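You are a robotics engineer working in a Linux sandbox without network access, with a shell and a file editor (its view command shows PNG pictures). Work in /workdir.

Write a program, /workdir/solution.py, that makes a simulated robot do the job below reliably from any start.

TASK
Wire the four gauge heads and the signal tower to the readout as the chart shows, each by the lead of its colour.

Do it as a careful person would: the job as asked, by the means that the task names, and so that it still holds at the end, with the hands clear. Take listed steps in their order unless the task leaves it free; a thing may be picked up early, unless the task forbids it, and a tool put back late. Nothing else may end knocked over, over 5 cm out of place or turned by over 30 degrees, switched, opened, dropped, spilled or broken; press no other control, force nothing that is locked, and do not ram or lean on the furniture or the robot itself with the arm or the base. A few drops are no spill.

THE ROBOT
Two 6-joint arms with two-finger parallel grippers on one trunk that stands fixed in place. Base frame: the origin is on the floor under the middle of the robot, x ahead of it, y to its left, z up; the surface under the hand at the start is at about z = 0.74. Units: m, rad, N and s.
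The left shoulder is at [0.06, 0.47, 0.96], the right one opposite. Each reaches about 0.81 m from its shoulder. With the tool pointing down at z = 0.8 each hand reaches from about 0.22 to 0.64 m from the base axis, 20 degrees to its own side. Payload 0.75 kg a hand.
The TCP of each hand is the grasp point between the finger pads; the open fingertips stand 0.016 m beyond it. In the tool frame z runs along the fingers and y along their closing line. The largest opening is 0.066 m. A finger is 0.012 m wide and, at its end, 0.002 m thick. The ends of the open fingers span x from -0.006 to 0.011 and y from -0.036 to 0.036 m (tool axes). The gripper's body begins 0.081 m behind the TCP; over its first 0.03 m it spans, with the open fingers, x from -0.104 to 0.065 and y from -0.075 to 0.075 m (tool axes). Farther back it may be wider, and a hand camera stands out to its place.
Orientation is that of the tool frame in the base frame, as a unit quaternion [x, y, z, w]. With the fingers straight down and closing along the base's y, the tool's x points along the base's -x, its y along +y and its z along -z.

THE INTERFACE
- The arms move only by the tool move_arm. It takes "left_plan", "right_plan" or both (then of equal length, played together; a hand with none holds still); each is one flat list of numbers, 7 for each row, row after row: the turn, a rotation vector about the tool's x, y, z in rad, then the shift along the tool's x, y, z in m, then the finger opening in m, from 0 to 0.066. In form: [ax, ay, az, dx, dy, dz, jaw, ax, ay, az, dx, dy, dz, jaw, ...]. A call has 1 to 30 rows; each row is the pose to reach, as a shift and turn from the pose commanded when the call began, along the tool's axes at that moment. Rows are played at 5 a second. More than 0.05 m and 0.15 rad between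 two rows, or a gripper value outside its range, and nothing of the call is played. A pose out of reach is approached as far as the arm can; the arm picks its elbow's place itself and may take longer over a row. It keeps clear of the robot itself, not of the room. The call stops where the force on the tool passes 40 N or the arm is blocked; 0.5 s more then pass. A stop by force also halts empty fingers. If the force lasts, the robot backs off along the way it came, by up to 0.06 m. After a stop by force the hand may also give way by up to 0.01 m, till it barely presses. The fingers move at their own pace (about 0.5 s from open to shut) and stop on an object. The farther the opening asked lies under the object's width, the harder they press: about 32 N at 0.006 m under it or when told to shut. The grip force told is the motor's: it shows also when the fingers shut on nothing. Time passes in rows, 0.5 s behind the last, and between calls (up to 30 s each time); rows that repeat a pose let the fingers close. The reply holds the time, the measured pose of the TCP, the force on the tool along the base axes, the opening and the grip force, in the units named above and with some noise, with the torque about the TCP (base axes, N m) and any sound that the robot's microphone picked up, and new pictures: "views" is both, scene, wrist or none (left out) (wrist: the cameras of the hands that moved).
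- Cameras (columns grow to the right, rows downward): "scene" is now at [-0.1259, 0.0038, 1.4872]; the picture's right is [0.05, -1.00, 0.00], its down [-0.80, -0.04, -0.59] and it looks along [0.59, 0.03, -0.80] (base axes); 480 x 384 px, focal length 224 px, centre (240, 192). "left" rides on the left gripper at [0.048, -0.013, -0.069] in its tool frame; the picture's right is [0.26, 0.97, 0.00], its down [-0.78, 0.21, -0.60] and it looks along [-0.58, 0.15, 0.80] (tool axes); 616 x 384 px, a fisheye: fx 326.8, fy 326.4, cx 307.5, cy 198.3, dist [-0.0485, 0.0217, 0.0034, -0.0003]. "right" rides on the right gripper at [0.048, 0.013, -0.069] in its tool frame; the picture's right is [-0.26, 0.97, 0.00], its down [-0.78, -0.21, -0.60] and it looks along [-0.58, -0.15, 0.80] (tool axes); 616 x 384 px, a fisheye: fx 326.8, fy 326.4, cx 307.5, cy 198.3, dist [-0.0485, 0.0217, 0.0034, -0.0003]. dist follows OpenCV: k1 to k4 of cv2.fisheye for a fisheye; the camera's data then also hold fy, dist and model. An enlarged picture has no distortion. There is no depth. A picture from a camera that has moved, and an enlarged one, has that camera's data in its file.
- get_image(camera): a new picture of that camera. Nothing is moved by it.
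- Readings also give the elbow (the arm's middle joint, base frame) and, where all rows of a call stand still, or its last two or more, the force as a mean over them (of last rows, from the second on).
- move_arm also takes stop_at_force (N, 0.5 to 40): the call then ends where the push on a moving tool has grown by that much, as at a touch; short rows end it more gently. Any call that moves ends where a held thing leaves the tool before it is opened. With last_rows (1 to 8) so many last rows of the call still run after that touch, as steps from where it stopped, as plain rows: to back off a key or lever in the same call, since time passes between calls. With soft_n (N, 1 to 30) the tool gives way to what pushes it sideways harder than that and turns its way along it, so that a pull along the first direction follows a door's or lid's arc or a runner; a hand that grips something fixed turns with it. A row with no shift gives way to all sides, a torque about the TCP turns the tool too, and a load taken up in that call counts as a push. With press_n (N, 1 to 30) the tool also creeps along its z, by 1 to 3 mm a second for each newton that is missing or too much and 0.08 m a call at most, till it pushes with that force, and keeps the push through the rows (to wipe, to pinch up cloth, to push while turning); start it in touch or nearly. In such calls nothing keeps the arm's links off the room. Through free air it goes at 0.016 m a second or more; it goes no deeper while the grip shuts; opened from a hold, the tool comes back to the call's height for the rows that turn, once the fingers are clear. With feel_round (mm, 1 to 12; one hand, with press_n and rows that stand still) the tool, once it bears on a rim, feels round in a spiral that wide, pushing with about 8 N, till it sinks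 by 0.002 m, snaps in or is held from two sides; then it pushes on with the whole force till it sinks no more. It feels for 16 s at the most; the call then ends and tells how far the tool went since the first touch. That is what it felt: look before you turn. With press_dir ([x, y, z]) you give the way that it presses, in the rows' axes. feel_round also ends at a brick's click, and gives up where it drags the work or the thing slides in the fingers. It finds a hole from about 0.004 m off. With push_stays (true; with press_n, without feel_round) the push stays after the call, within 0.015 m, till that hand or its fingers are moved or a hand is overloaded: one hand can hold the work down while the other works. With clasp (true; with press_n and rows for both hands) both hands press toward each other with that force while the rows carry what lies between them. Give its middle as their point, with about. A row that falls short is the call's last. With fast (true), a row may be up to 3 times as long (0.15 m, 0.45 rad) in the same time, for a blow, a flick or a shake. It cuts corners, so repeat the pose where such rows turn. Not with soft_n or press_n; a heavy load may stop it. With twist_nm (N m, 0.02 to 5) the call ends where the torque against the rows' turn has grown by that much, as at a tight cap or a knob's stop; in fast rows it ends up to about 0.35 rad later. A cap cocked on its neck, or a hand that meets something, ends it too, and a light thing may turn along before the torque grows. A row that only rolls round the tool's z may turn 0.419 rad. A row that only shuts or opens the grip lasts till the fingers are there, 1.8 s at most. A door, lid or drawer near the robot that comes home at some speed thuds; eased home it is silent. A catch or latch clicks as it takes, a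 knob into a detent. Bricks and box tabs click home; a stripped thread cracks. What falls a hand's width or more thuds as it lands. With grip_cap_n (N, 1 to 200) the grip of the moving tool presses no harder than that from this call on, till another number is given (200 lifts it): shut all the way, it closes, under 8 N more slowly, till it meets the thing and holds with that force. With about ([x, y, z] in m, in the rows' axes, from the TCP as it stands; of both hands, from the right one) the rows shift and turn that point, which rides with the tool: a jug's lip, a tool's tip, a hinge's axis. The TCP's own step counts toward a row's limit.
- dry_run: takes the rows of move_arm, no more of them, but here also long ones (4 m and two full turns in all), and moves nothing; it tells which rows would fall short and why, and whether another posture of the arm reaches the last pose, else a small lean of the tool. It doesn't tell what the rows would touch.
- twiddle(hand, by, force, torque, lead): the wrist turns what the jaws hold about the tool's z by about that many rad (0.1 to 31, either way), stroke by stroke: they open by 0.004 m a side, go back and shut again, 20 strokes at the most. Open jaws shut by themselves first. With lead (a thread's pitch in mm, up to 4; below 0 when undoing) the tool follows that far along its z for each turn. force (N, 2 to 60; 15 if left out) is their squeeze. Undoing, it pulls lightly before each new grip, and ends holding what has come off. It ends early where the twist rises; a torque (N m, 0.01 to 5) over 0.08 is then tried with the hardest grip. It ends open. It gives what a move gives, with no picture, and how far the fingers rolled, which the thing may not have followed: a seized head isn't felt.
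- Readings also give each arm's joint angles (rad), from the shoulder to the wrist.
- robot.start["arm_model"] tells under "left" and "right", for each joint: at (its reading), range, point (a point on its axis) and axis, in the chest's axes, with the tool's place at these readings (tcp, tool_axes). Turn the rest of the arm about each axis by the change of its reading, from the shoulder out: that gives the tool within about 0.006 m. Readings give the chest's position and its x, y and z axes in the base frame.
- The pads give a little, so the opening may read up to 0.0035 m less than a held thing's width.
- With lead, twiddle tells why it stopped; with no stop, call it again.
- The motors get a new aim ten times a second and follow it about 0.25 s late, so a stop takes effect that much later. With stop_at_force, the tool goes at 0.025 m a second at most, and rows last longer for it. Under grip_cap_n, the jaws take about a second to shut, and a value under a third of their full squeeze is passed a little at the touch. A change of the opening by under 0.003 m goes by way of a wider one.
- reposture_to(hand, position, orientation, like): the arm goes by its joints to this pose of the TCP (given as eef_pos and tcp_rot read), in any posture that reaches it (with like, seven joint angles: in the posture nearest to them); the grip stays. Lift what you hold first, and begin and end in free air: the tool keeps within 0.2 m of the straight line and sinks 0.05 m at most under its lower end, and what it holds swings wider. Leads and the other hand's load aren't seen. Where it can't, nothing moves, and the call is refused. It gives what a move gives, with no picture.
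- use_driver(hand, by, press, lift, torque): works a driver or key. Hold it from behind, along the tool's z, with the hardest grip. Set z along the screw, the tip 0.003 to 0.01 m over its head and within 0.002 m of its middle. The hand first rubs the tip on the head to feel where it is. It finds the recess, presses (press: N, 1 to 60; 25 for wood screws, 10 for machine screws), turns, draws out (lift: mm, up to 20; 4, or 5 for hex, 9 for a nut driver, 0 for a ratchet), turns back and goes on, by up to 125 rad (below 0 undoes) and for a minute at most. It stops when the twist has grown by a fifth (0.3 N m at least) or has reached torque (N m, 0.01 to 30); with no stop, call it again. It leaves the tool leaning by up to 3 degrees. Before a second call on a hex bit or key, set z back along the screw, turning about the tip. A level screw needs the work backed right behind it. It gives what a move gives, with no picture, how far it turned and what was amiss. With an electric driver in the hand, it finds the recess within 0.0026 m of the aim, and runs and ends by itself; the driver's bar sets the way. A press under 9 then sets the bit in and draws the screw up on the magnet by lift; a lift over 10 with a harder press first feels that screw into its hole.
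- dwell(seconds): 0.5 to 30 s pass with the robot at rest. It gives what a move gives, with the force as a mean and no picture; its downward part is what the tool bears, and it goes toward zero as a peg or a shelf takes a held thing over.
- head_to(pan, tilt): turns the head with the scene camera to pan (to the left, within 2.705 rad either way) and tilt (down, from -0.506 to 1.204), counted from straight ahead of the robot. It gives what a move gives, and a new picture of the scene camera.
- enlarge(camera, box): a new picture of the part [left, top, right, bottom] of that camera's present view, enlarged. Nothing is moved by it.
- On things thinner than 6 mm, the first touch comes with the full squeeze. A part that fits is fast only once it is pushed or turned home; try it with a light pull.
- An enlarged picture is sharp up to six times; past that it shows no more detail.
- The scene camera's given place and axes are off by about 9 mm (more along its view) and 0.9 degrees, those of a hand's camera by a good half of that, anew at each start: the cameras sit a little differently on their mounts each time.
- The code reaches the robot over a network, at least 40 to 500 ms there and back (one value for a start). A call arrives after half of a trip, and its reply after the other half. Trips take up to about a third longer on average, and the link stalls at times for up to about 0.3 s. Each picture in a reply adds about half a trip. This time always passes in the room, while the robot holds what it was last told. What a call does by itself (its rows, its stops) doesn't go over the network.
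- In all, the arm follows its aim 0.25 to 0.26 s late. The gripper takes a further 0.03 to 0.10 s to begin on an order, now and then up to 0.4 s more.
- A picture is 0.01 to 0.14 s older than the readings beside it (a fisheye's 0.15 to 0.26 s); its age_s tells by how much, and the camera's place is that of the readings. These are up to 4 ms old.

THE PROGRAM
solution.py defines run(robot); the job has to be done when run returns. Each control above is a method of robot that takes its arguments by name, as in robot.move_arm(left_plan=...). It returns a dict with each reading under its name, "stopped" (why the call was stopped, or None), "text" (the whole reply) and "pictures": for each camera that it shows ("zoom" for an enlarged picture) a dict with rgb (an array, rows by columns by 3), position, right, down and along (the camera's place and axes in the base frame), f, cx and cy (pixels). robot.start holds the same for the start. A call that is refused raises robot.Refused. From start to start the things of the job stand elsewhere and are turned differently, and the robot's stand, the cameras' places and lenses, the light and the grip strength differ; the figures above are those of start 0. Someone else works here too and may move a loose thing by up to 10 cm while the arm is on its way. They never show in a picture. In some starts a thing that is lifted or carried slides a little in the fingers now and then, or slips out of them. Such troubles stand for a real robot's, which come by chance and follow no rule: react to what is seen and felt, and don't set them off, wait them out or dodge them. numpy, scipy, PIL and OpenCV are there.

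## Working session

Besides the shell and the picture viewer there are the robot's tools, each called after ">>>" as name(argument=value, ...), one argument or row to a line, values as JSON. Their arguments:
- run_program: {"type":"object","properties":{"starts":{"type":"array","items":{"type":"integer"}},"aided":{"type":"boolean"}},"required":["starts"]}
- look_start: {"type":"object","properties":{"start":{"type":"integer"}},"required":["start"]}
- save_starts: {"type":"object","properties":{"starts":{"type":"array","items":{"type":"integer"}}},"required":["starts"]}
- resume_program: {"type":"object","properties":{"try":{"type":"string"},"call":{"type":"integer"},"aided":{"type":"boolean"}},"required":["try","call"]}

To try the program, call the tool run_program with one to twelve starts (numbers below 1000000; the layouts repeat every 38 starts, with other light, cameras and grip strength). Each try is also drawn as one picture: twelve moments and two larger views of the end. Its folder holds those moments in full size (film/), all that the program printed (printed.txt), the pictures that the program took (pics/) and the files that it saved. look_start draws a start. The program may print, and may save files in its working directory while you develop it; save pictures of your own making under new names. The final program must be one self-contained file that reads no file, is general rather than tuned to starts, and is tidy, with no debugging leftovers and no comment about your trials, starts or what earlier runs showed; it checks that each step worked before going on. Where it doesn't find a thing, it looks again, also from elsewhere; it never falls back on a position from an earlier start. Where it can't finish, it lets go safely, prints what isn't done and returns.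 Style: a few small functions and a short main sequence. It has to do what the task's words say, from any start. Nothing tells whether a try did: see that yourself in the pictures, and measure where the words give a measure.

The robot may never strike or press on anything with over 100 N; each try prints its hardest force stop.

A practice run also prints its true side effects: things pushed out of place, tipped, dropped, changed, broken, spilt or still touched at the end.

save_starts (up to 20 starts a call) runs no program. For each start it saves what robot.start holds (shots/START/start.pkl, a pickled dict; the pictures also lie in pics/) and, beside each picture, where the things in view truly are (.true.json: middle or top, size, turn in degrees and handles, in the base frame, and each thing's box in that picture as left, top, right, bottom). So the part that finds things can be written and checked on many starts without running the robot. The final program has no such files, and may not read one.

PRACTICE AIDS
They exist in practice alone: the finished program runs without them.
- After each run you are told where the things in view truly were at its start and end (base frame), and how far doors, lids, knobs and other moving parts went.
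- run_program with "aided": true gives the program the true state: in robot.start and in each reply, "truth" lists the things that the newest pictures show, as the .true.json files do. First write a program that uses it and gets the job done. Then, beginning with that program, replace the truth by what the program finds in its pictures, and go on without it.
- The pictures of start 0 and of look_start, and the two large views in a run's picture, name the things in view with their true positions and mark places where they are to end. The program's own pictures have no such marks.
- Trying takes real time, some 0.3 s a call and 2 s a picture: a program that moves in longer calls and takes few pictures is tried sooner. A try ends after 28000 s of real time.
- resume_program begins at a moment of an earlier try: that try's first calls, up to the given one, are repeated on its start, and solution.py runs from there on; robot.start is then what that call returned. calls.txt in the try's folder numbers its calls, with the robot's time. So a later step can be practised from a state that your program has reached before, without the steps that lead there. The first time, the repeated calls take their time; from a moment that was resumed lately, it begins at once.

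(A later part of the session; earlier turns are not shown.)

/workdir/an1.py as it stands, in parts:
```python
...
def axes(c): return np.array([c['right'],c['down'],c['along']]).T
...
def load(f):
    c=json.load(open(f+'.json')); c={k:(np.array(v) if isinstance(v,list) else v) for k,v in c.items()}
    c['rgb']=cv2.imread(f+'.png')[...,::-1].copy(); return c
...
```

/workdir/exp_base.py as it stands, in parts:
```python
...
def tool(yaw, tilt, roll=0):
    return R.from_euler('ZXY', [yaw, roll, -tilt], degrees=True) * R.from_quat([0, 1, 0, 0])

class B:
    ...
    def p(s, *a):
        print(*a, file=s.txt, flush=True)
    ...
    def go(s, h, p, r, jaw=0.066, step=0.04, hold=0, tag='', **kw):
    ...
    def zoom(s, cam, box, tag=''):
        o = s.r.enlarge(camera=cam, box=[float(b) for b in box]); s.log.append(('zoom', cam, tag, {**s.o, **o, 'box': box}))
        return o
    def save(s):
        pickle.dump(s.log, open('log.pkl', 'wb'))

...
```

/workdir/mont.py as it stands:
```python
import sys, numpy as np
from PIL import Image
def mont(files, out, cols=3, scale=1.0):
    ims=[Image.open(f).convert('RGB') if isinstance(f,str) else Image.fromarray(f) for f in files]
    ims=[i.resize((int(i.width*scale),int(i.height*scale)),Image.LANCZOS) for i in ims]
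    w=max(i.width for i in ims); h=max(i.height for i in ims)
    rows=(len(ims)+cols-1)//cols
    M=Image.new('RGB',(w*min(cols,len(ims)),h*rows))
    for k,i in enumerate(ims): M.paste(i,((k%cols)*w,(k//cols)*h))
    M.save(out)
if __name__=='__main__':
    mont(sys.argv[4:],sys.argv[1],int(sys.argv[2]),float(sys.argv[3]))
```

View /workdir/tmp/m.png

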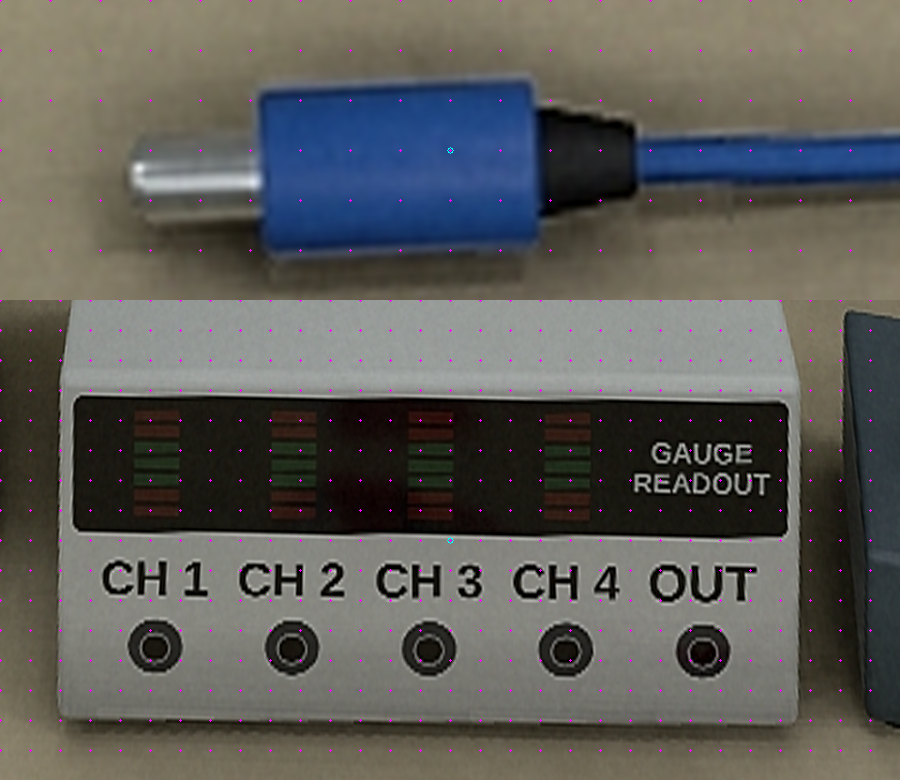

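```bash
cd /workdir; cat > an2.py <<'EOF'
from an1 import *
def unpix(c,uv):
    uv=np.asarray(uv,float)
    if c.get('model')=='fisheye':
        x=(uv[...,0]-c['cx'])/c['f']; y=(uv[...,1]-c['cy'])/c['fy']; t=np.hypot(x,y)+1e-12; th=t.copy(); k=c['dist']
        for _ in range(10): th=t/(1+k[0]*th**2+k[1]*th**4+k[2]*th**6+k[3]*th**8)
        return np.stack([np.sin(th)*x/t,np.sin(th)*y/t,np.cos(th)],-1)
    d=np.stack([(uv[...,0]-c['cx'])/c['f'],(uv[...,1]-c['cy'])/c['f'],np.ones(uv.shape[:-1])],-1)
    return d/np.linalg.norm(d,axis=-1,keepdims=True)
def fk(m,q):
    P=np.array(m['tcp']); A=R.from_matrix(np.array(m['tool_axes']).T)
    for j in range(6,-1,-1):
        r=R.from_rotvec(np.array(m['axis'][j])*(q[j]-m['at'][j])); p=np.array(m['point'][j])
        P=p+r.apply(P-p); A=r*A
    return P+[0,0,0.96],A
def blobs(im):
    hsv=cv2.cvtColor(im,cv2.COLOR_RGB2HSV).astype(int); H,S,V=hsv[...,0],hsv[...,1],hsv[...,2]
    M={'red':((H<8)|(H>170))&(S>140),'yellow':(H>17)&(H<32)&(S>160),'green':(H>50)&(H<85)&(S>110),'blue':(H>100)&(H<120)&(S>150)}
    out=[]
    for k,m in M.items():
        m=(m&(V>50)).astype('u1'); d=cv2.distanceTransform(m,cv2.DIST_L2,5)
        while d.max()>3.5:
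            y,x=np.unravel_index(d.argmax(),d.shape); r=d.max(); kk=int(r*0.55)*2+1
            o=cv2.morphologyEx(m,cv2.MORPH_OPEN,cv2.getStructuringElement(cv2.MORPH_ELLIPSE,(kk,kk)))
            n,lab=cv2.connectedComponents(o); b=(lab==lab[y,x]).astype('u1')
            ring=cv2.dilate(b,np.ones((5,5),'u1'))-b
            ys,xs=np.nonzero(b)
            if (V[ring>0]<45).mean()<0.2 and xs.min()>1 and ys.min()>1 and xs.max()<613 and ys.max()<381: out.append((k,np.array([xs.mean()+.5,ys.mean()+.5])))
            d[cv2.dilate(b,np.ones((7,7),'u1'))>0]=0
            if len(out)>30: break
    g=cv2.cvtColor(im,cv2.COLOR_RGB2GRAY)
    bg=cv2.medianBlur(g,31).astype(float)
    for name,m in (('dark',(g<bg*0.68)&(bg>90)),('white',(g>bg*1.35)&(bg>35)&(bg<110))):
        cs,_=cv2.findContours(m.astype('u1'),cv2.RETR_EXTERNAL,cv2.CHAIN_APPROX_NONE)
        for c in cs:
            if len(c)<16 or len(c)>100: continue
            (x,y),(a,b),_=cv2.fitEllipse(c)
            if abs(cv2.contourArea(c)/(np.pi*a*b/4+1e-9)-1)<0.05 and a/b>0.4: out.append((name,np.array([x+.5,y+.5])))
    return out
if __name__=='__main__':
  for run in ('005_start0','005_start3'):
    L=pickle.load(open(f'runs/{run}/log.pkl','rb')); st=L[0][3]; LM=[]; seen={}
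    for k,h,t,o in L:
        for x in o.get('truth',[]): seen[x['name']]=x
    for x in st['truth']:
        if 'plug' in x['name']:
            col=x['name'].split()[0]; d=np.array(x['centre'])-seen[col+' lead']['centre']; d[2]=0; d/=np.linalg.norm(d)
            LM.append((col,np.array(x['centre'])-0.0015*d+[0,0,0.0003]))
    for n,x in seen.items():
        if 'lead' in n or 'plug' in n: continue
        y=np.radians(x['yaw']+90); f=np.array([np.cos(y),np.sin(y),0]); s=np.array([-f[1],f[0],0]); c=np.array([*x['centre'][:2],0.77])
        if 'readout' in n: LM+=[('dark',c-0.06*f+s*0.046*i) for i in range(-2,3)]
        else: LM.append(('white',c-0.045*f))
    P0=np.array([p for _,p in LM])
    obs=[]
    for k,h,t,o in L:
        if t!='cal': continue
        c=o['pictures'][h]; bl=blobs(c['rgb'])
        D=(P0-c['position'])@axes(c); D/=np.linalg.norm(D,axis=1,keepdims=True)
        pairs=[(i,unpix(c,u)) for n,u in bl for i in range(len(LM)) if LM[i][0]==n and unpix(c,u)@D[i]>np.cos(0.17)]
        best=[]; rng=np.random.default_rng(0)
        if len(pairs)<4: continue
        for it in range(200):
            a,b=rng.choice(len(pairs),2,replace=False)
            if pairs[a][0]==pairs[b][0] or pairs[a][1]@pairs[b][1]>0.999: continue
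            r,_=R.align_vectors([pairs[a][1],pairs[b][1]],[D[pairs[a][0]],D[pairs[b][0]]])
            inl=[p for p in pairs if r.apply(D[p[0]])@p[1]>np.cos(0.022)]
            if len({p[0] for p in inl})>len({p[0] for p in best}): best=inl
        if len(best)>=7: obs.append((h,o,best))
    n=len(obs)
    def res(x):
        P=P0+x[6*n:].reshape(-1,3); r=[]
        for j,(h,o,pr) in enumerate(obs):
            c=o['pictures'][h]; A=R.from_rotvec(x[6*j:6*j+3]).as_matrix()@axes(c)
            D=(P[[p[0] for p in pr]]-c['position']-x[6*j+3:6*j+6])@A; D/=np.linalg.norm(D,axis=1,keepdims=True)
            r.append(((D-[p[1] for p in pr])*327).ravel())
        w=np.array([[1000,1000,2000] if l[0] not in('dark','white') else [500,500,10] for l in LM])
        return np.concatenate(r+[(x[6*n:].reshape(-1,3)*w).ravel()])
    s=least_squares(res,np.zeros(6*n+P0.size),loss='soft_l1',x_scale=0.01,max_nfev=25)
    s=least_squares(res,s.x,loss='cauchy',f_scale=0.4,x_scale=0.01,max_nfev=25); x=s.x
    print(run,'median res',np.median(abs(s.fun)),'socket z',(P0+x[6*n:].reshape(-1,3))[10:,2])
    out=[]
    for j,(h,o,pr) in enumerate(obs):
        c=o['pictures'][h]; r=R.from_rotvec(x[6*j:6*j+3]); T=R.from_quat(o[h+'_tcp_rot'])
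        dt=c['position']+x[6*j+3:6*j+6]+r.apply(o[h+'_eef_pos']-c['position'])-o[h+'_eef_pos']
        out.append((h,np.array(o[h+'_joint angles']),x[6*j:6*j+3],x[6*j+3:6*j+6]))
        if j%2==0: print(h[0],len(pr),'rot base',np.degrees(r.as_rotvec()).round(1),'rot tool',np.degrees(T.inv().apply(r.as_rotvec())).round(1),'dtcp base',(dt*1000).round(1),np.round(o[h+'_joint angles'],2))
    pickle.dump((st['arm_model'],out),open(f'tmp/{run}.pkl','wb'))
EOF
python3 an2.py
```

```text
005_start0 median res 0.06410853890397983 socket z [0.767  0.7673 0.7677 0.768  0.7682 0.7647 0.7692 0.7662 0.7654]
l 9 rot base [ 3.8 -4.9 -3.8] rot tool [-2.  -6.2  3.2] dtcp base [ 7.6  2.5 -6.4] [1.14 0.58 0.   1.32 0.05 1.33 1.48]
l 10 rot base [ 3.  -5.9 -3.4] rot tool [-1.  -6.5  3.5] dtcp base [ 8.9 -4.6  0.1] [ 1.29  0.31  0.    1.52 -0.35  1.34  1.52]
l 11 rot base [ 3.6 -4.9 -4.5] rot tool [-3.5 -4.3  5.2] dtcp base [10.7 -1.7 -5. ] [ 1.18  0.15  0.    1.92 -0.03  0.96  1.14]
l 11 rot base [ 3.7 -4.  -5.4] rot tool [-1.7 -1.   7.4] dtcp base [ 3.2 -5.6 -4.6] [ 1.1  -0.06  0.    2.37 -0.34  0.33  1.21]
l 11 rot base [ 4.8 -4.5 -4.1] rot tool [-5.3 -1.7  5.4] dtcp base [ 9.6 -1.5 -2.3] [ 0.9   0.04  0.    1.96 -0.05  0.94  0.48]
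l 9 rot base [ 4.6 -4.3 -5.2] rot tool [-4.8 -0.2  6.6] dtcp base [ 7.5 -0.5 -4.3] [ 0.81 -0.07  0.    2.25  0.04  0.71  0.12]
l 7 rot base [ 5.2 -4.  -5.5] rot tool [-5.5  1.8  6.2] dtcp base [ 6.1 -0.  -3.3] [ 0.6  -0.01  0.    2.27  0.02  0.76 -0.39]
r 10 rot base [ 0.3 -0.3 -3.8] rot tool [ 0.7 -1.4  3.5] dtcp base [-0.3 -0.3 -4.3] [ 1.22  0.24  0.    1.77 -0.35  0.83  1.72]
r 11 rot base [ 0.5 -0.2 -4. ] rot tool [ 1.1 -1.5  3.6] dtcp base [-1.4  0.1 -6. ] [ 1.12  0.09  0.    1.95 -0.44  0.68  1.53]
r 10 rot base [-0.1  1.2 -3.1] rot tool [1.1 0.2 3.2] dtcp base [-1.3  0.3 -4.6] [ 1.09  0.03  0.    2.21 -0.22  0.45  1.16]
r 7 rot base [-0.3 -0.7 -3.8] rot tool [ 1.4 -0.3  3.6] dtcp base [-2.6 -3.7 -4.8] [ 1.    0.12  0.    1.87 -0.24  1.01  0.75]
r 9 rot base [ 0.2  0.5 -3.4] rot tool [0.7 0.5 3.3] dtcp base [ 1.7 -2.5 -3. ] [ 1.06 -0.1   0.    2.44 -0.42  0.54  0.82]
r 10 rot base [-0.   1.9 -2.8] rot tool [-0.2  1.4  3.1] dtcp base [-3.4 -2.9 -6.7] [ 0.75 -0.01  0.    2.27  0.04  0.51 -0.05]
r 8 rot base [-1.4  1.3 -3.2] rot tool [-0.   1.5  3.4] dtcp base [-4.3 -6.2 -4.6] [ 0.54 -0.02  0.    2.1   0.14  1.04 -0.49]
r 8 rot base [-0.1  2.5 -2.6] rot tool [-1.3  1.2  3.2] dtcp base [-5.5 -4.4 -7.7] [ 0.41 -0.06  0.    2.18  0.32  0.77 -0.97]
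005_start3 median res 0.07263187013692149 socket z [0.7687 0.7701 0.7703 0.7705 0.7706 0.7708 0.77   0.7694 0.769 ]
l 12 rot base [ 1.9 -1.4 -5.7] rot tool [-1.6 -2.4  5.5] dtcp base [ 2.6  3.6 -2.1] [1.14 0.58 0.   1.32 0.06 1.34 1.48]
l 12 rot base [ 3.3 -1.9 -4.8] rot tool [-1.3 -2.7  5.3] dtcp base [ 3.4  2.4 -0.9] [ 1.28  0.31  0.    1.53 -0.35  1.34  1.51]
l 13 rot base [ 2.8 -1.7 -6. ] rot tool [-2.5 -1.   6.2] dtcp base [ 3.3  2.1 -3.8] [ 1.18  0.15  0.    1.92 -0.02  0.96  1.13]
l 11 rot base [ 3.8 -2.9 -6.1] rot tool [-1.4  0.2  7.7] dtcp base [ 1.4  1.1 -6.8] [ 1.1  -0.05  0.    2.35 -0.33  0.35  1.19]
l 14 rot base [ 3.7 -1.4 -5.7] rot tool [-2.7  0.8  6.4] dtcp base [-0.9  2.3 -3.1] [ 0.9   0.04  0.    1.96 -0.04  0.94  0.47]
l 10 rot base [ 3.7 -1.2 -6.4] rot tool [-2.1  1.7  7. ] dtcp base [-2.5  2.5 -4.9] [ 0.8  -0.07  0.    2.24  0.05  0.72  0.11]
l 11 rot base [ 4.3 -1.2 -5.9] rot tool [-1.7  2.6  6.7] dtcp base [-5.1  1.5 -3.9] [ 0.67 -0.02  0.    2.04  0.11  0.82 -0.25]
l 10 rot base [ 4.   0.1 -5.7] rot tool [-1.7  3.2  5.9] dtcp base [-2.5  4.1  1. ] [ 0.62  0.03  0.    1.97 -0.05  1.1  -0.43]
l 7 rot base [ 2.   0.3 -7.1] rot tool [1.5 4.1 6. ] dtcp base [-5.1  5.2  2.1] [ 0.33  0.3   0.    1.87  0.41  1.14 -1.21]
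r 7 rot base [ 0.8  0.6 -3.6] rot tool [ 0.2 -0.   3.8] dtcp base [ 7.5 -7.4 -4.9] [ 1.27  0.35  0.    1.66 -0.26  0.93  1.78]
r 10 rot base [ 1.4  1.  -3.7] rot tool [ 0.3 -0.1  4.1] dtcp base [ 9.  -6.8 -3.6] [ 1.17  0.17  0.    1.88 -0.46  0.72  1.67]
r 13 rot base [ 0.9  1.7 -3.3] rot tool [0.1 0.4 3.8] dtcp base [ 9.6 -2.9 -5.1] [ 1.09  0.03  0.    2.22 -0.21  0.44  1.15]
r 7 rot base [ 0.8  1.  -3.7] rot tool [-0.2  0.9  3.8] dtcp base [ 6.8 -2.7 -3.6] [ 1.01  0.12  0.    1.87 -0.23  1.02  0.75]
r 8 rot base [ 1.1  1.7 -3.8] rot tool [-0.4  1.   4.1] dtcp base [10.6 -2.  -2.1] [ 1.05 -0.09  0.    2.44 -0.42  0.53  0.83]
```

```bash
cd /workdir; cat > an3.py <<'EOF'
from an2 import *
def chain(m,q):
    Rm=R.identity(); t=np.zeros(3); ax=[]; pt=[]
    for j in range(7):
        a=np.array(m['axis'][j]); p=np.array(m['point'][j])
        if j!=2: ax.append(Rm.apply(a)); pt.append(Rm.apply(p)+t+[0,0,.96])
        r=R.from_rotvec(a*(q[j]-m['at'][j])); t=t+Rm.apply(p-r.apply(p)); Rm=Rm*r
    return np.array(ax),np.array(pt),Rm.apply(m['tcp'])+t+[0,0,.96],Rm*R.from_matrix(np.array(m['tool_axes']).T)
for run in ('005_start0','005_start3'):
    M,out=pickle.load(open(f'tmp/{run}.pkl','rb'))
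    for h in ('left','right'):
      for mode in ('q','q+base','q+base+tool','q+base+gain','rigid'):
        A=[];b=[]
        for hh,q,dr,dp in out:
            if hh!=h: continue
            ax,pt,tcp,T=chain(M[h],q); cam=tcp+T.apply([0.048,-0.013 if h=='left' else 0.013,-0.069]); Tm=T.as_matrix(); Z=np.zeros((3,3)); I=np.eye(3)
            J=np.vstack([ax.T,np.cross(ax,cam-pt).T])
            cols=[J*0.06,np.vstack([Tm,Z])*0.008,np.vstack([Z,Tm])*0.004]
            if 'base' in mode: cols.append(np.vstack([Z,I])*0.03)
            if 'tool' in mode: cols.append(np.vstack([Tm,Z])*0.05)
            if 'gain' in mode: cols.append(J*(np.delete(q,2)-[.9,0,2,0,.9,.5])*0.03)
            if mode=='rigid': cols=[np.vstack([Z,I])*0.03,np.vstack([I,np.cross(I,cam-tcp).T])*0.06,np.vstack([Tm,Z])*0.05,np.vstack([Z,Tm])*0.01]
            W=np.array([200]*3+[1000]*3)
            A.append(np.hstack(cols)*W[:,None]); b.append(np.r_[dr,dp]*W)
        A=np.vstack(A); b=np.concatenate(b); w=np.ones(len(b))
        for it in range(10):
            x=np.linalg.solve(A.T@(A*w[:,None])+np.eye(A.shape[1]),A.T@(b*w)); r=(A@x-b).reshape(-1,6); w=np.repeat(1/(1+(r**2).mean(1)/2),6)
        print(run,h,mode.ljust(12),'med deg %.2f mm %.2f'%(np.median(np.linalg.norm(r[:,:3],axis=1))/200*57.3,np.median(np.linalg.norm(r[:,3:],axis=1))),'dq',np.degrees(x[:6]*.06).round(1),'mount',(x[9:12]*4).round(1),'base',(x[12:15]*30).round(0), (x[15:]*.03).round(3))
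EOF
python3 an3.py
```

```text
005_start0 left q            med deg 0.27 mm 2.37 dq [ 1.8  0.9 -0.4 -6.2 -0.1  0. ] mount [-3.3 -0.8  2.7] base [] []
005_start0 left q+base       med deg 0.27 mm 2.16 dq [ 1.6  0.3  0.1 -6.3 -0.  -0.2] mount [-3.   1.6  0.4] base [ 0. -6. -3.] []
005_start0 left q+base+tool  med deg 0.26 mm 2.23 dq [ 1.7  0.3  0.2 -6.2 -0.1 -0.2] mount [-3.   1.1  0.5] base [ 1. -5. -3.] [-0.012 -0.    -0.   ]
005_start0 left q+base+gain  med deg 0.26 mm 1.71 dq [ 1.6 -0.6  0.6 -6.4  0.3 -0.1] mount [-1.3  1.9 -0.3] base [ 3. -9. -6.] [-0.001  0.004 -0.013 -0.004 -0.016 -0.002]
005_start0 left rigid        med deg 0.70 mm 2.49 dq [ 1.  -0.  -0.3  4.6 -6.2 -4.6] mount [-0.5 -0.2  0. ] base [] []
005_start0 right q            med deg 0.27 mm 1.68 dq [ 0.2  0.3 -0.6 -1.3  1.7  4.3] mount [4.7 0.4 4.7] base [] []
005_start0 right q+base       med deg 0.24 mm 1.23 dq [ 0.5 -0.1 -0.7 -1.3  2.1  4.7] mount [4.8 2.3 0.3] base [ 4. -1. -7.] []
005_start0 right q+base+tool  med deg 0.24 mm 1.27 dq [ 0.5 -0.1 -0.6 -1.3  2.1  3.3] mount [4.5 3.3 0.3] base [ 4. -1. -7.] [-0.004 -0.002  0.015]
005_start0 right q+base+gain  med deg 0.21 mm 0.96 dq [ 0.5 -0.9  0.5 -1.4  1.8  4.7] mount [ 6.3  3.  -0.9] base [ 8.  3. -8.] [ 0.01  -0.016 -0.024  0.007 -0.015  0.005]
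005_start0 right rigid        med deg 0.67 mm 1.68 dq [ 0.1 -0.6 -0.2 -2.6  0.4  0.8] mount [1.5 2.6 1.9] base [] []
005_start3 left q            med deg 0.23 mm 1.98 dq [ 0.8  0.2 -0.2 -3.1  1.6 -3.7] mount [-1.4 -2.1  1.5] base [] []
005_start3 left q+base       med deg 0.27 mm 1.98 dq [ 1.1 -0.3  0.1 -3.1  1.9 -3.4] mount [-0.5 -2.4 -1.4] base [ 4. -1. -5.] []
005_start3 left q+base+tool  med deg 0.27 mm 1.97 dq [ 1.1 -0.3  0.1 -3.1  2.  -1.8] mount [-0.2 -1.  -1.4] base [ 4. -1. -5.] [0.001 0.004 0.018]
005_start3 left q+base+gain  med deg 0.28 mm 1.92 dq [ 1.3  0.2 -0.5 -3.1  2.  -3.3] mount [ 0.7 -2.6 -2.1] base [ 4.  1. -5.] [-0.014 -0.006 -0.002 -0.005  0.    -0.007]
005_start3 left rigid        med deg 0.59 mm 2.47 dq [ 0.2  0.8 -0.2  4.2 -1.7 -1.3] mount [0.1 0.2 0.2] base [] []
005_start3 right q            med deg 0.25 mm 1.10 dq [-0.4  0.5 -0.8  0.6  1.5  2.9] mount [-5.7 -4.5  3.8] base [] []
005_start3 right q+base       med deg 0.22 mm 1.10 dq [ 0.2  0.9 -1.4  0.6  1.8  3.5] mount [-5.4 -1.3  2.3] base [ 3. -7. -2.] []
005_start3 right q+base+tool  med deg 0.26 mm 0.90 dq [ 0.2  0.8 -1.2  0.6  1.9  2.3] mount [-5.7 -0.7  2.2] base [ 4. -6. -2.] [-0.012 -0.003  0.013]
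005_start3 right q+base+gain  med deg 0.23 mm 0.51 dq [ 0.4  1.  -1.5  0.5  1.8  3.7] mount [-3.9 -1.6  1.3] base [ 5. -7. -3.] [-0.015 -0.003 -0.006 -0.003 -0.005 -0.004]
005_start3 right rigid        med deg 0.31 mm 1.04 dq [ 0.1 -0.4  0.1 -1.1  1.  -1. ] mount [-2.8 -0.8  2.7] base [] []
```

```bash
cd /workdir; cat > exp_kin.py <<'EOF'

import cv2
def rot(v): return cv2.Rodrigues(np.asarray(v, float))[0]
def rotvec(m): return R.from_matrix(m).as_rotvec()
def frame(r=np.eye(3), p=(0, 0, 0)):
    t = np.eye(4); t[:3, :3] = r; t[:3, 3] = p
    return t
class Kin:
    def __init__(s, m, chest):
        k = [0, 1, 3, 4, 5, 6]
        s.axis = np.array(m['axis'])[k]; s.axis /= np.linalg.norm(s.axis, axis=1, keepdims=True)
        s.point = np.array(m['point'])[k] + chest; s.at = np.array(m['at'])[k]
        s.home = frame(R.from_matrix(np.array(m['tool_axes']).T).as_matrix(), np.array(m['tcp']) + chest)
    def fk(s, q, jac=False):
        T = np.eye(4); ax = []; pt = []
        for a, p, d in zip(s.axis, s.point, q - s.at):
            ax.append(T[:3, :3] @ a); pt.append(T[:3, :3] @ p + T[:3, 3]); r = rot(a * d); T = T @ frame(r, p - r @ p)
        T = T @ s.home
        return (T, np.vstack([np.array(ax).T, np.cross(ax, T[:3, 3] - pt).T])) if jac else T
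    def ik(s, G, q):
        for _ in range(30):
            T, J = s.fk(q, True); e = np.r_[rotvec(G[:3, :3] @ T[:3, :3].T), G[:3, 3] - T[:3, 3]]
            if abs(e).max() < 1e-6: break
            d = np.linalg.solve(J.T @ J + 1e-5 * np.eye(6), J.T @ e); q = q + d * min(1, 0.4 / abs(d).max())
        return q
def joints(o, h): return np.delete(o[h + '_joint angles'], 2)
def read(o, h): return frame(R.from_quat(o[h + '_tcp_rot']).as_matrix(), o[h + '_eef_pos'])
EOF
cat exp_base.py exp_kin.py - > solution.py <<'EOF'

def run(robot):
    b = B(robot); out = []
    b.go('left', [0.3, 0.5, 1.05], tool(0, 0))
    for h, p in (('right', [0.42, -0.1, 0.82]), ('left', [0.42, 0.35, 0.82])):
        K = Kin(robot.start['arm_model'][h], robot.start['chest position'])
        b.go(h, p, tool(0, 22), hold=2)
        q0 = joints(b.o, h); cur = K.fk(q0); rec = []
        for a in [*range(2, 21, 2), *range(18, -25, -3), *range(-21, 22, 3), 21, 21, 21]:
            qc = q0 + a * 0.001 * np.array([1, 1, -1, 2, 2, 2]); G = K.fk(qc); D = np.linalg.inv(cur) @ G; cur = G
            b.o = robot.move_arm(**{h + '_plan': [float(v) for v in (*rotvec(D[:3, :3]), *D[:3, 3], 0.066)]})
            rec.append((a, joints(b.o, h) - q0, K.fk(joints(b.o, h))[:3, 3] - b.o[h + '_eef_pos'], b.o[h + '_force'], b.o['time_s']))
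        b.o = robot.dwell(seconds=10); rec.append((a, joints(b.o, h) - q0, np.zeros(3), b.o[h + '_force'], b.o['time_s']))
        out.append(rec)
    pickle.dump(out, open('rec.pkl', 'wb'))
EOF
```

```text
(no output)
```

>>> run_program(
  starts=[0,5],
)

```text
start 0: the program ran to its end; ended at 109 s after 91 calls; force stops 0; side effects: none; picture: runs/006_start0/film.png
truly, at the start (base frame, m): blue lead middle [0.29, -0.102, 0.743]; blue plug middle [0.262, 0.031, 0.747], turned 175.0 degrees; blue plug middle [0.306, 0.033, 0.747], turned 26.0 degrees; yellow lead middle [0.328, 0.363, 0.743]; yellow plug middle [0.367, 0.232, 0.747], turned 30.0 degrees; yellow plug middle [0.406, 0.25, 0.747], turned -157.0 degrees; green lead middle [0.345, -0.294, 0.743]; green plug middle [0.31, -0.162, 0.747], turned 177.0 degrees; green plug middle [0.354, -0.158, 0.747], turned 15.0 degrees; red lead middle [0.419, -0.081, 0.743]; red plug middle [0.401, 0.027, 0.747], turned -176.0 degrees; red plug middle [0.444, 0.033, 0.747], turned 177.0 degrees; black lead middle [0.468, -0.293, 0.743]; black plug middle [0.421, -0.168, 0.747], turned -171.0 degrees; black plug middle [0.463, -0.157, 0.747], turned 17.0 degrees; gauge readout middle [0.574, 0.018, 0.8], turned -86.0 degrees
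truly, at the end (base frame, m): blue lead middle [0.29, -0.102, 0.743]; blue plug middle [0.262, 0.031, 0.747], turned 175.0 degrees; blue plug middle [0.306, 0.033, 0.747], turned 26.0 degrees; yellow lead middle [0.328, 0.363, 0.743]; yellow plug middle [0.367, 0.232, 0.747], turned 30.0 degrees; yellow plug middle [0.406, 0.25, 0.747], turned -157.0 degrees; green lead middle [0.345, -0.294, 0.743]; green plug middle [0.31, -0.162, 0.747], turned 177.0 degrees; green plug middle [0.354, -0.158, 0.747], turned 15.0 degrees; red lead middle [0.419, -0.081, 0.743]; red plug middle [0.401, 0.027, 0.747], turned -176.0 degrees; red plug middle [0.444, 0.033, 0.747], turned 177.0 degrees; black lead middle [0.468, -0.293, 0.743]; black plug middle [0.421, -0.168, 0.747], turned -171.0 degrees; black plug middle [0.463, -0.157, 0.747], turned 17.0 degrees; runout head middle [0.568, -0.179, 0.787], turned -96.0 degrees

start 5: the program ran to its end; ended at 116 s after 91 calls; force stops 0; side effects: none; picture: runs/006_start5/film.png
truly, at the start (base frame, m): blue lead middle [0.363, 0.071, 0.743]; blue plug middle [0.303, 0.193, 0.747], turned -168.0 degrees; blue plug middle [0.344, 0.206, 0.747], turned 28.0 degrees; yellow lead middle [0.429, 0.336, 0.743]; yellow plug middle [0.404, 0.208, 0.747], turned -11.0 degrees; yellow plug middle [0.446, 0.198, 0.747], turned 165.0 degrees; green lead middle [0.348, -0.351, 0.743]; green plug middle [0.298, -0.225, 0.747], turned -172.0 degrees; green plug middle [0.341, -0.216, 0.747], turned 18.0 degrees; red lead middle [0.333, -0.112, 0.743]; red plug middle [0.387, 0.013, 0.747], turned 141.0 degrees; red plug middle [0.424, -0.011, 0.747], turned 140.0 degrees; black lead middle [0.463, -0.323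, 0.743]; black plug middle [0.419, -0.195, 0.747], turned -175.0 degrees; black plug middle [0.462, -0.187, 0.747], turned 16.0 degrees; gauge readout middle [0.539, 0.015, 0.8], turned -87.0 degrees
truly, at the end (base frame, m): blue lead middle [0.363, 0.071, 0.743]; blue plug middle [0.303, 0.193, 0.747], turned -168.0 degrees; blue plug middle [0.344, 0.206, 0.747], turned 28.0 degrees; yellow lead middle [0.429, 0.336, 0.743]; yellow plug middle [0.404, 0.208, 0.747], turned -11.0 degrees; yellow plug middle [0.446, 0.198, 0.747], turned 165.0 degrees; green lead middle [0.348, -0.351, 0.743]; green plug middle [0.298, -0.225, 0.747], turned -172.0 degrees; green plug middle [0.341, -0.216, 0.747], turned 18.0 degrees; red lead middle [0.333, -0.112, 0.743]; red plug middle [0.387, 0.013, 0.747], turned 141.0 degrees; red plug middle [0.424, -0.011, 0.747], turned 140.0 degrees; black lead middle [0.463, -0.323, 0.743]; black plug middle [0.419, -0.195, 0.747], turned -175.0 degrees; black plug middle [0.462, -0.187, 0.747], turned 16.0 degrees; thickness head middle [0.511, 0.351, 0.815], turned -76.0 degrees
```

```bash
cd /workdir; python3 -c "
import pickle,numpy as np,cv2
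im=np.full((4*220,6*260,3),255,'u1'); k=0
for r in ('006_start0','006_start5'):
  for rec in pickle.load(open(f'runs/{r}/rec.pkl','rb')):
    a=np.array([x[0] for x in rec]); q=np.array([x[1] for x in rec])*1000/[1,1,-1,2,2,2]
    print(np.abs([x[2] for x in rec]).max(0), rec[-2][4]-rec[-3][4], 'creep',q[-1]-q[-5])
    print(' half band mrad',((q[21:25]-a[21:25,None]).mean(0)-(q[36:40]-a[36:40,None]).mean(0))/2*[1,1,1,2,2,2])
    for j in range(6):
        p=np.stack([130+260*j+a*4,110+220*k-q[:,j]*4],1).astype('i4'); cv2.polylines(im,[p],False,(200,0,0),1,cv2.LINE_AA)
        for u in p: cv2.circle(im,tuple(map(int,u)),2,(0,0,255),-1)
    k+=1
cv2.imwrite('tmp/m.png',im)
"
```

```text
[0.00076532 0.00076406 0.00085913] 0.8999999999999986 creep [ 0.  2.  1.  0. -1.  1.]
 half band mrad [ 3.875 16.5    7.875  1.875  5.5    5.5  ]
[0.00067467 0.00062068 0.00056123] 0.8999999999999915 creep [2.  4.  5.  0.  0.5 0. ]
 half band mrad [ 3.375 11.625  6.375  2.75   4.75  -0.375]
[0.00063523 0.00068204 0.00112622] 1.0 creep [2.  2.  4.  1.  1.5 0. ]
 half band mrad [ 1.375 13.375  2.     3.125  1.875  1.75 ]
[0.00076184 0.0005851  0.00067234] 0.8999999999999915 creep [2. 3. 5. 1. 0. 1.]
 half band mrad [ 4.5   11.     8.125  1.125  4.875  1.625]
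```

View /workdir/tmp/m.png

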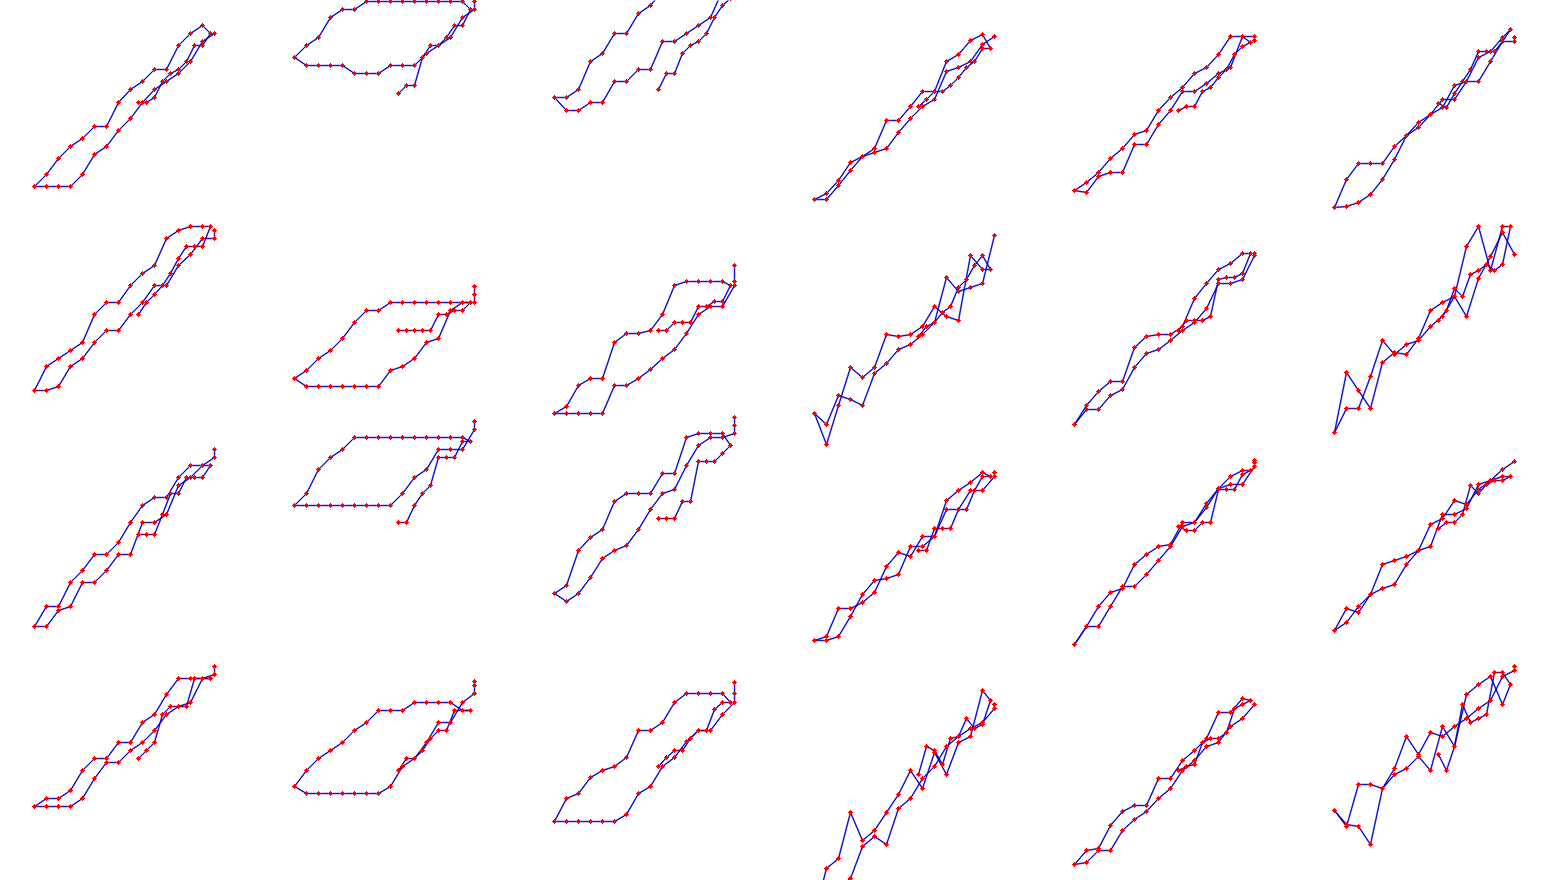

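```bash
cd /workdir; cat > exp_arm.py <<'EOF'

BAND = np.array([3.5, 12, 7, 2, 4, 2]) * 1e-3
class A:
    def __init__(s, b, h, dq, base):
        s.b = b; s.h = h; s.K = Kin(b.r.start['arm_model'][h], b.r.start['chest position'])
        s.dq = np.radians(dq); s.base = frame(p=np.array(base) / 1000); s.cmd = read(b.o, h); s.jaw = 0.066; s.way = np.zeros(6)
    def q(s): return s.K.ik(read(s.b.o, s.h), joints(s.b.o, s.h))
    def pose(s): return s.base @ s.K.fk(s.q() + s.dq) @ frame(p=(0, 0, 0.016))
    def solve(s, G): return s.K.ik(np.linalg.inv(s.base) @ G @ frame(p=(0, 0, -0.016)), s.q()) - s.dq
    def send(s, G, step=0.035, hold=1, tag='', **kw):
        D = np.linalg.inv(s.cmd) @ G; a = rotvec(D[:3, :3]); d = D[:3, 3]
        n = int(max(np.linalg.norm(d) / step, np.linalg.norm(a) / 0.13)) + 1
        rows = [float(v) for i in list(range(1, n + 1)) + [n] * hold for v in (*(a * i / n), *(d * i / n), s.jaw)]
        o = s.b.o = s.b.r.move_arm(**{s.h + '_plan': rows}, **kw); s.cmd = G
        extra = [l for l in o['text'].split('\n') if not l.startswith(('left', 'right', 'chest', 'head', 'time'))]
        s.b.p(tag, (s.pose()[:3, 3] * 1000).round(1), 'lag', ((s.K.ik(s.cmd, s.q()) - s.q()) * 1000).round(0), o[s.h + '_force'], o[s.h + '_opening'], o[s.h + '_gripper_force'], extra)
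    def go(s, G, n=0, **kw):
        q = s.solve(G); way = np.clip((q - s.q()) / 0.002, -1, 1)
        s.b.p('goal', (G[:3, 3] * 1000).round(1))
        s.send(s.K.fk(q + BAND * way * 0.8), **kw)
        for i in range(n):
            if np.linalg.norm((s.pose() - G)[:3, 3]) < 0.0007: break
            e = q - s.q(); lag = s.K.ik(s.cmd, q) - s.q(); new = np.where(abs(e) > 0.001, np.sign(e), 0)
            lag = np.where(new * lag < 0.6 * BAND * abs(new), 0.6 * BAND * new, lag)
            s.send(s.K.fk(q + lag), tag=' trim')
def P(p, yaw, tilt, roll=0): return frame(tool(yaw, tilt, roll).as_matrix(), p)
EOF
cat exp_base.py exp_kin.py exp_arm.py - > solution.py <<'EOF'

def run(robot):
    b = B(robot); c = robot.start['pictures']['scene']
    a = A(b, 'right', [0.5, -0.1, -0.7, -1.3, 2.1, 4.7], [4, -1, -7]); l = A(b, 'left', [1.6, .3, .1, -6.3, 0, -.2], [0, -6, -3])
    box = [228, 85, 388, 245]
    def shots(tag):
        b.zoom('right', box, tag); b.zoom('left', [208, 20, 408, 220], tag + '_side')
    l.go(P([0.34, 0.02, 0.83], -90, 62))
    a.jaw = 0.03
    a.go(P([0.354, -0.158, 0.80], 93, 20), 2); b.zoom('right', [208, 20, 408, 220], 'hover')
    a.go(P([0.354, -0.158, 0.765], 93, 20), 5); shots('low')
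    a.go(P([0.354, -0.158, 0.744], 93, 20), 5, step=0.006); shots('down')
    a.jaw = 0; a.send(a.cmd, hold=3, tag='shut'); shots('shut')
    a.go(P([0.354, -0.158, 0.80], 93, 20), step=0.015); shots('up')
    S = np.array([0.5232, -0.1743, 0.770]); n = np.array([np.cos(-.105), np.sin(-.105), 0]); dz = np.array([0, 0, -0.004])
    a.go(P(S - 0.07 * n + [0, 0, 0.03], -6, 20))
    l.go(P([0.44, 0.02, 0.82], -78, 68))
    a.go(P(S - 0.055 * n + dz, -6, 20), 5); shots('30mm')
    a.go(P(S - 0.032 * n + dz, -6, 20), 6); shots('7mm')
    b.zoom('scene', [220, 130, 350, 234], 'scene')
    b.save()
EOF
```

```text
(no output)
```

>>> run_program(
  starts=[0],
  aided=true,
)

```text
start 0: the program ran to its end; ended at 52 s after 47 calls; force stops 0; side effects: green lead b is still touched; picture: runs/007_start0/film.png
truly, at the start (base frame, m): blue lead middle [0.29, -0.102, 0.743]; blue plug middle [0.262, 0.031, 0.747], turned 175.0 degrees; blue plug middle [0.306, 0.033, 0.747], turned 26.0 degrees; yellow lead middle [0.328, 0.363, 0.743]; yellow plug middle [0.367, 0.232, 0.747], turned 30.0 degrees; yellow plug middle [0.406, 0.25, 0.747], turned -157.0 degrees; green lead middle [0.345, -0.294, 0.743]; green plug middle [0.31, -0.162, 0.747], turned 177.0 degrees; green plug middle [0.354, -0.158, 0.747], turned 15.0 degrees; red lead middle [0.419, -0.081, 0.743]; red plug middle [0.401, 0.027, 0.747], turned -176.0 degrees; red plug middle [0.444, 0.033, 0.747], turned 177.0 degrees; black lead middle [0.468, -0.293, 0.743]; black plug middle [0.421, -0.168, 0.747], turned -171.0 degrees; black plug middle [0.463, -0.157, 0.747], turned 17.0 degrees; gauge readout middle [0.574, 0.018, 0.8], turned -86.0 degrees
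truly, at the end (base frame, m): blue lead middle [0.29, -0.102, 0.743]; blue plug middle [0.262, 0.031, 0.747], turned 175.0 degrees; blue plug middle [0.306, 0.033, 0.747], turned 26.0 degrees; yellow lead middle [0.328, 0.363, 0.743]; yellow plug middle [0.367, 0.232, 0.747], turned 30.0 degrees; yellow plug middle [0.406, 0.25, 0.747], turned -157.0 degrees; green lead middle [0.368, -0.265, 0.748]; green plug middle [0.308, -0.161, 0.748], turned -3.0 degrees; green plug middle [0.49, -0.17, 0.772], turned 78.0 degrees; red lead middle [0.419, -0.081, 0.743]; red plug middle [0.401, 0.027, 0.747], turned -176.0 degrees; red plug middle [0.444, 0.033, 0.747], turned 176.0 degrees; black lead middle [0.468, -0.293, 0.743]; black plug middle [0.421, -0.168, 0.747], turned -171.0 degrees; black plug middle [0.463, -0.157, 0.747], turned 17.0 degrees; runout head middle [0.568, -0.179, 0.787], turned -96.0 degrees
```

```bash
cd /workdir; cat > ms.py <<'EOF'
import pickle,sys,glob,cv2,re
from mont import mont
run=sorted(glob.glob('runs/*'))[-1] if sys.argv[1]=='-' else glob.glob('runs/'+sys.argv[1]+'*')[0]
L=pickle.load(open(run+'/log.pkl','rb')); ims=[]
for k,h,t,o in L:
    if k=='zoom' and re.search(sys.argv[2],t):
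        im=o['pictures']['zoom']['rgb']; im=(im if h=='scene' else im[::-1,::-1]).copy(); cv2.putText(im,t,(5,25),0,0.9,(255,255,0),2); ims.append(im)
mont(ims,'tmp/m.png',int(sys.argv[3]),float(sys.argv[4]))
EOF
cat runs/007_start0/out.txt; python3 ms.py - . 5 0.62; tail -1 runs/007_start0/calls.txt
```

```text
goal [340.  20. 830.]
 [338.4  22.7 826.1] lag [-4. 10. -3.  3.  7. -9.] [-1.4, 2.8, 1.6] 0.0659 0.1 []
goal [ 354. -158.  800.]
 [ 351.3 -159.7  799.1] lag [-4. 13. -3.  4. -3. -5.] [-0.4, 0.0, 2.2] 0.0301 0.0 []
 trim [ 352.2 -158.5  797.5] lag [-5.  9. -7. -0. -3. -6.] [-2.8, -2.3, 0.7] 0.0301 0.0 []
 trim [ 353.3 -159.3  797.8] lag [ -4. -11.  -9.   1.  -3.  -6.] [0.2, -0.7, -2.6] 0.0301 0.1 []
goal [ 354. -158.  765.]
 [ 353.4 -157.9  764.4] lag [ 3.  8.  5. -8. -4.  9.] [0.7, 0.3, 1.5] 0.0301 0.1 []
 trim [ 353.4 -159.2  764. ] lag [ 4. -8.  3. -5. -5.  5.] [0.3, -0.4, -0.9] 0.0301 0.1 []
 trim [ 353.6 -157.3  764.7] lag [ 3. -9. -5. -5. -3.  1.] [0.3, -1.4, 0.3] 0.0301 0.0 []
 trim [ 353.8 -157.2  764.9] lag [  2. -10.  -5. -12.   3.   7.] [1.5, -0.1, -1.4] 0.0301 0.1 []
 trim [ 353.9 -157.1  765. ] lag [  2. -11.  -4. -18.   3.  12.] [0.6, 0.0, -2.2] 0.0301 0.1 []
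 trim [ 353.8 -159.2  764.5] lag [  1. -12.   6.  -3.  -0.  -1.] [2.8, 0.5, -2.4] 0.0301 0.1 []
goal [ 354. -158.  744.]
 [ 352.6 -157.4  744.2] lag [-2. 10.  4. -6. -5.  1.] [0.4, 0.6, 1.0] 0.0301 0.0 []
 trim [ 353.2 -158.9  742.3] lag [-3.  7. -3.  2. -8. -3.] [-1.8, -2.1, 1.4] 0.0301 0.1 []
 trim [ 354.1 -158.1  742.3] lag [ -4. -12.   6.   6.  -6. -14.] [1.9, 1.3, -0.9] 0.0301 0.2 []
 trim [ 353.2 -158.5  742.6] lag [ -4. -16.   8.  12.  -2. -20.] [1.1, 1.7, -2.4] 0.0301 0.2 []
 trim [ 352.6 -156.9  743.3] lag [ -5. -20.  11.   3.  -8. -11.] [2.9, 2.3, -1.9] 0.0301 0.1 []
 trim [ 354.1 -158.1  743.3] lag [ -1. -23.  13. -14. -13.  13.] [2.0, 1.8, -2.9] 0.0301 0.1 []
shut [ 354.3 -158.2  743.7] lag [ -1. -21.  10. -13.  -9.   7.] [2.6, 2.6, -0.7] 0.0134 32.3 []
goal [ 354. -158.  800.]
 [ 352.5 -158.8  796.7] lag [  3. -17.  -7.  -5.   3.   1.] [1.0, -0.3, -3.4] 0.0134 32.3 []
goal [ 453.6 -167.   800. ]
 [ 452.4 -167.5  797.6] lag [ 2.  4. -3. -5. -4.  1.] [-2.7, -2.7, 0.2] 0.0134 32.0 []
goal [440.  20. 820.]
 [440.6  19.8 819.6] lag [-4. 10. -5. -3.  9. -6.] [-2.6, 1.7, 1.7] 0.0659 0.1 []
goal [ 468.5 -168.5  766. ]
 [ 467.8 -169.5  762.7] lag [  0.   2.  -3. -12.  -5.  10.] [-3.1, -2.6, 0.6] 0.0134 32.0 []
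 trim [ 468.3 -169.4  763. ] lag [  5. -14.   8. -20.  -7.  15.] [1.0, 0.7, -1.4] 0.0134 31.9 []
 trim [ 468.8 -168.6  763.2] lag [  4. -23.  12. -17.  -8.  11.] [4.3, 2.8, -1.7] 0.0134 31.8 []
 trim [ 466.2 -167.3  764.5] lag [ -0. -24.   8.   2.  -4.  -4.] [3.8, 2.8, -2.9] 0.0134 32.8 []
 trim [ 466.8 -169.4  765. ] lag [ -1. -24.  -4. -10.  -3.   7.] [-0.2, 0.8, -2.7] 0.0134 31.7 []
 trim [ 467.8 -168.7  766.1] lag [  4. -23.  -4. -20.  -5.  13.] [0.2, 0.7, -2.4] 0.0134 32.2 []
goal [ 491.4 -170.9  766. ]
 [ 490.7 -174.   764. ] lag [ 2.  7. -7. -6. -2.  1.] [-3.3, -3.1, 1.3] 0.0134 32.2 []
 trim [ 492.2 -170.6  766.6] lag [ 3. -9. -0. -9. -9.  6.] [-1.9, -1.6, -0.8] 0.0134 32.0 []
 trim [ 492.6 -169.6  766.8] lag [  1. -11.  10.  -3. -10.   1.] [1.5, 0.4, 0.4] 0.0134 32.1 []
 trim [ 491.3 -169.5  765.7] lag [ -4. -13.  13.   1. -10.  -5.] [1.7, 2.4, -0.6] 0.0134 31.8 []
 trim [ 490.4 -171.1  764.2] lag [ -3. -15.  11.  -6.  -8.  -3.] [1.4, 2.1, -1.0] 0.0134 32.2 []
 trim [ 490.6 -172.   765.6] lag [ -1. -16.  -3. -15.  -3.  13.] [-2.0, -0.2, -1.8] 0.0134 31.5 []
 trim [ 492.8 -171.7  766.6] lag [  4. -16.  -2. -13.  -3.  11.] [-0.2, 1.3, -1.5] 0.0134 32.4 []
47 52.2 s enlarge
```

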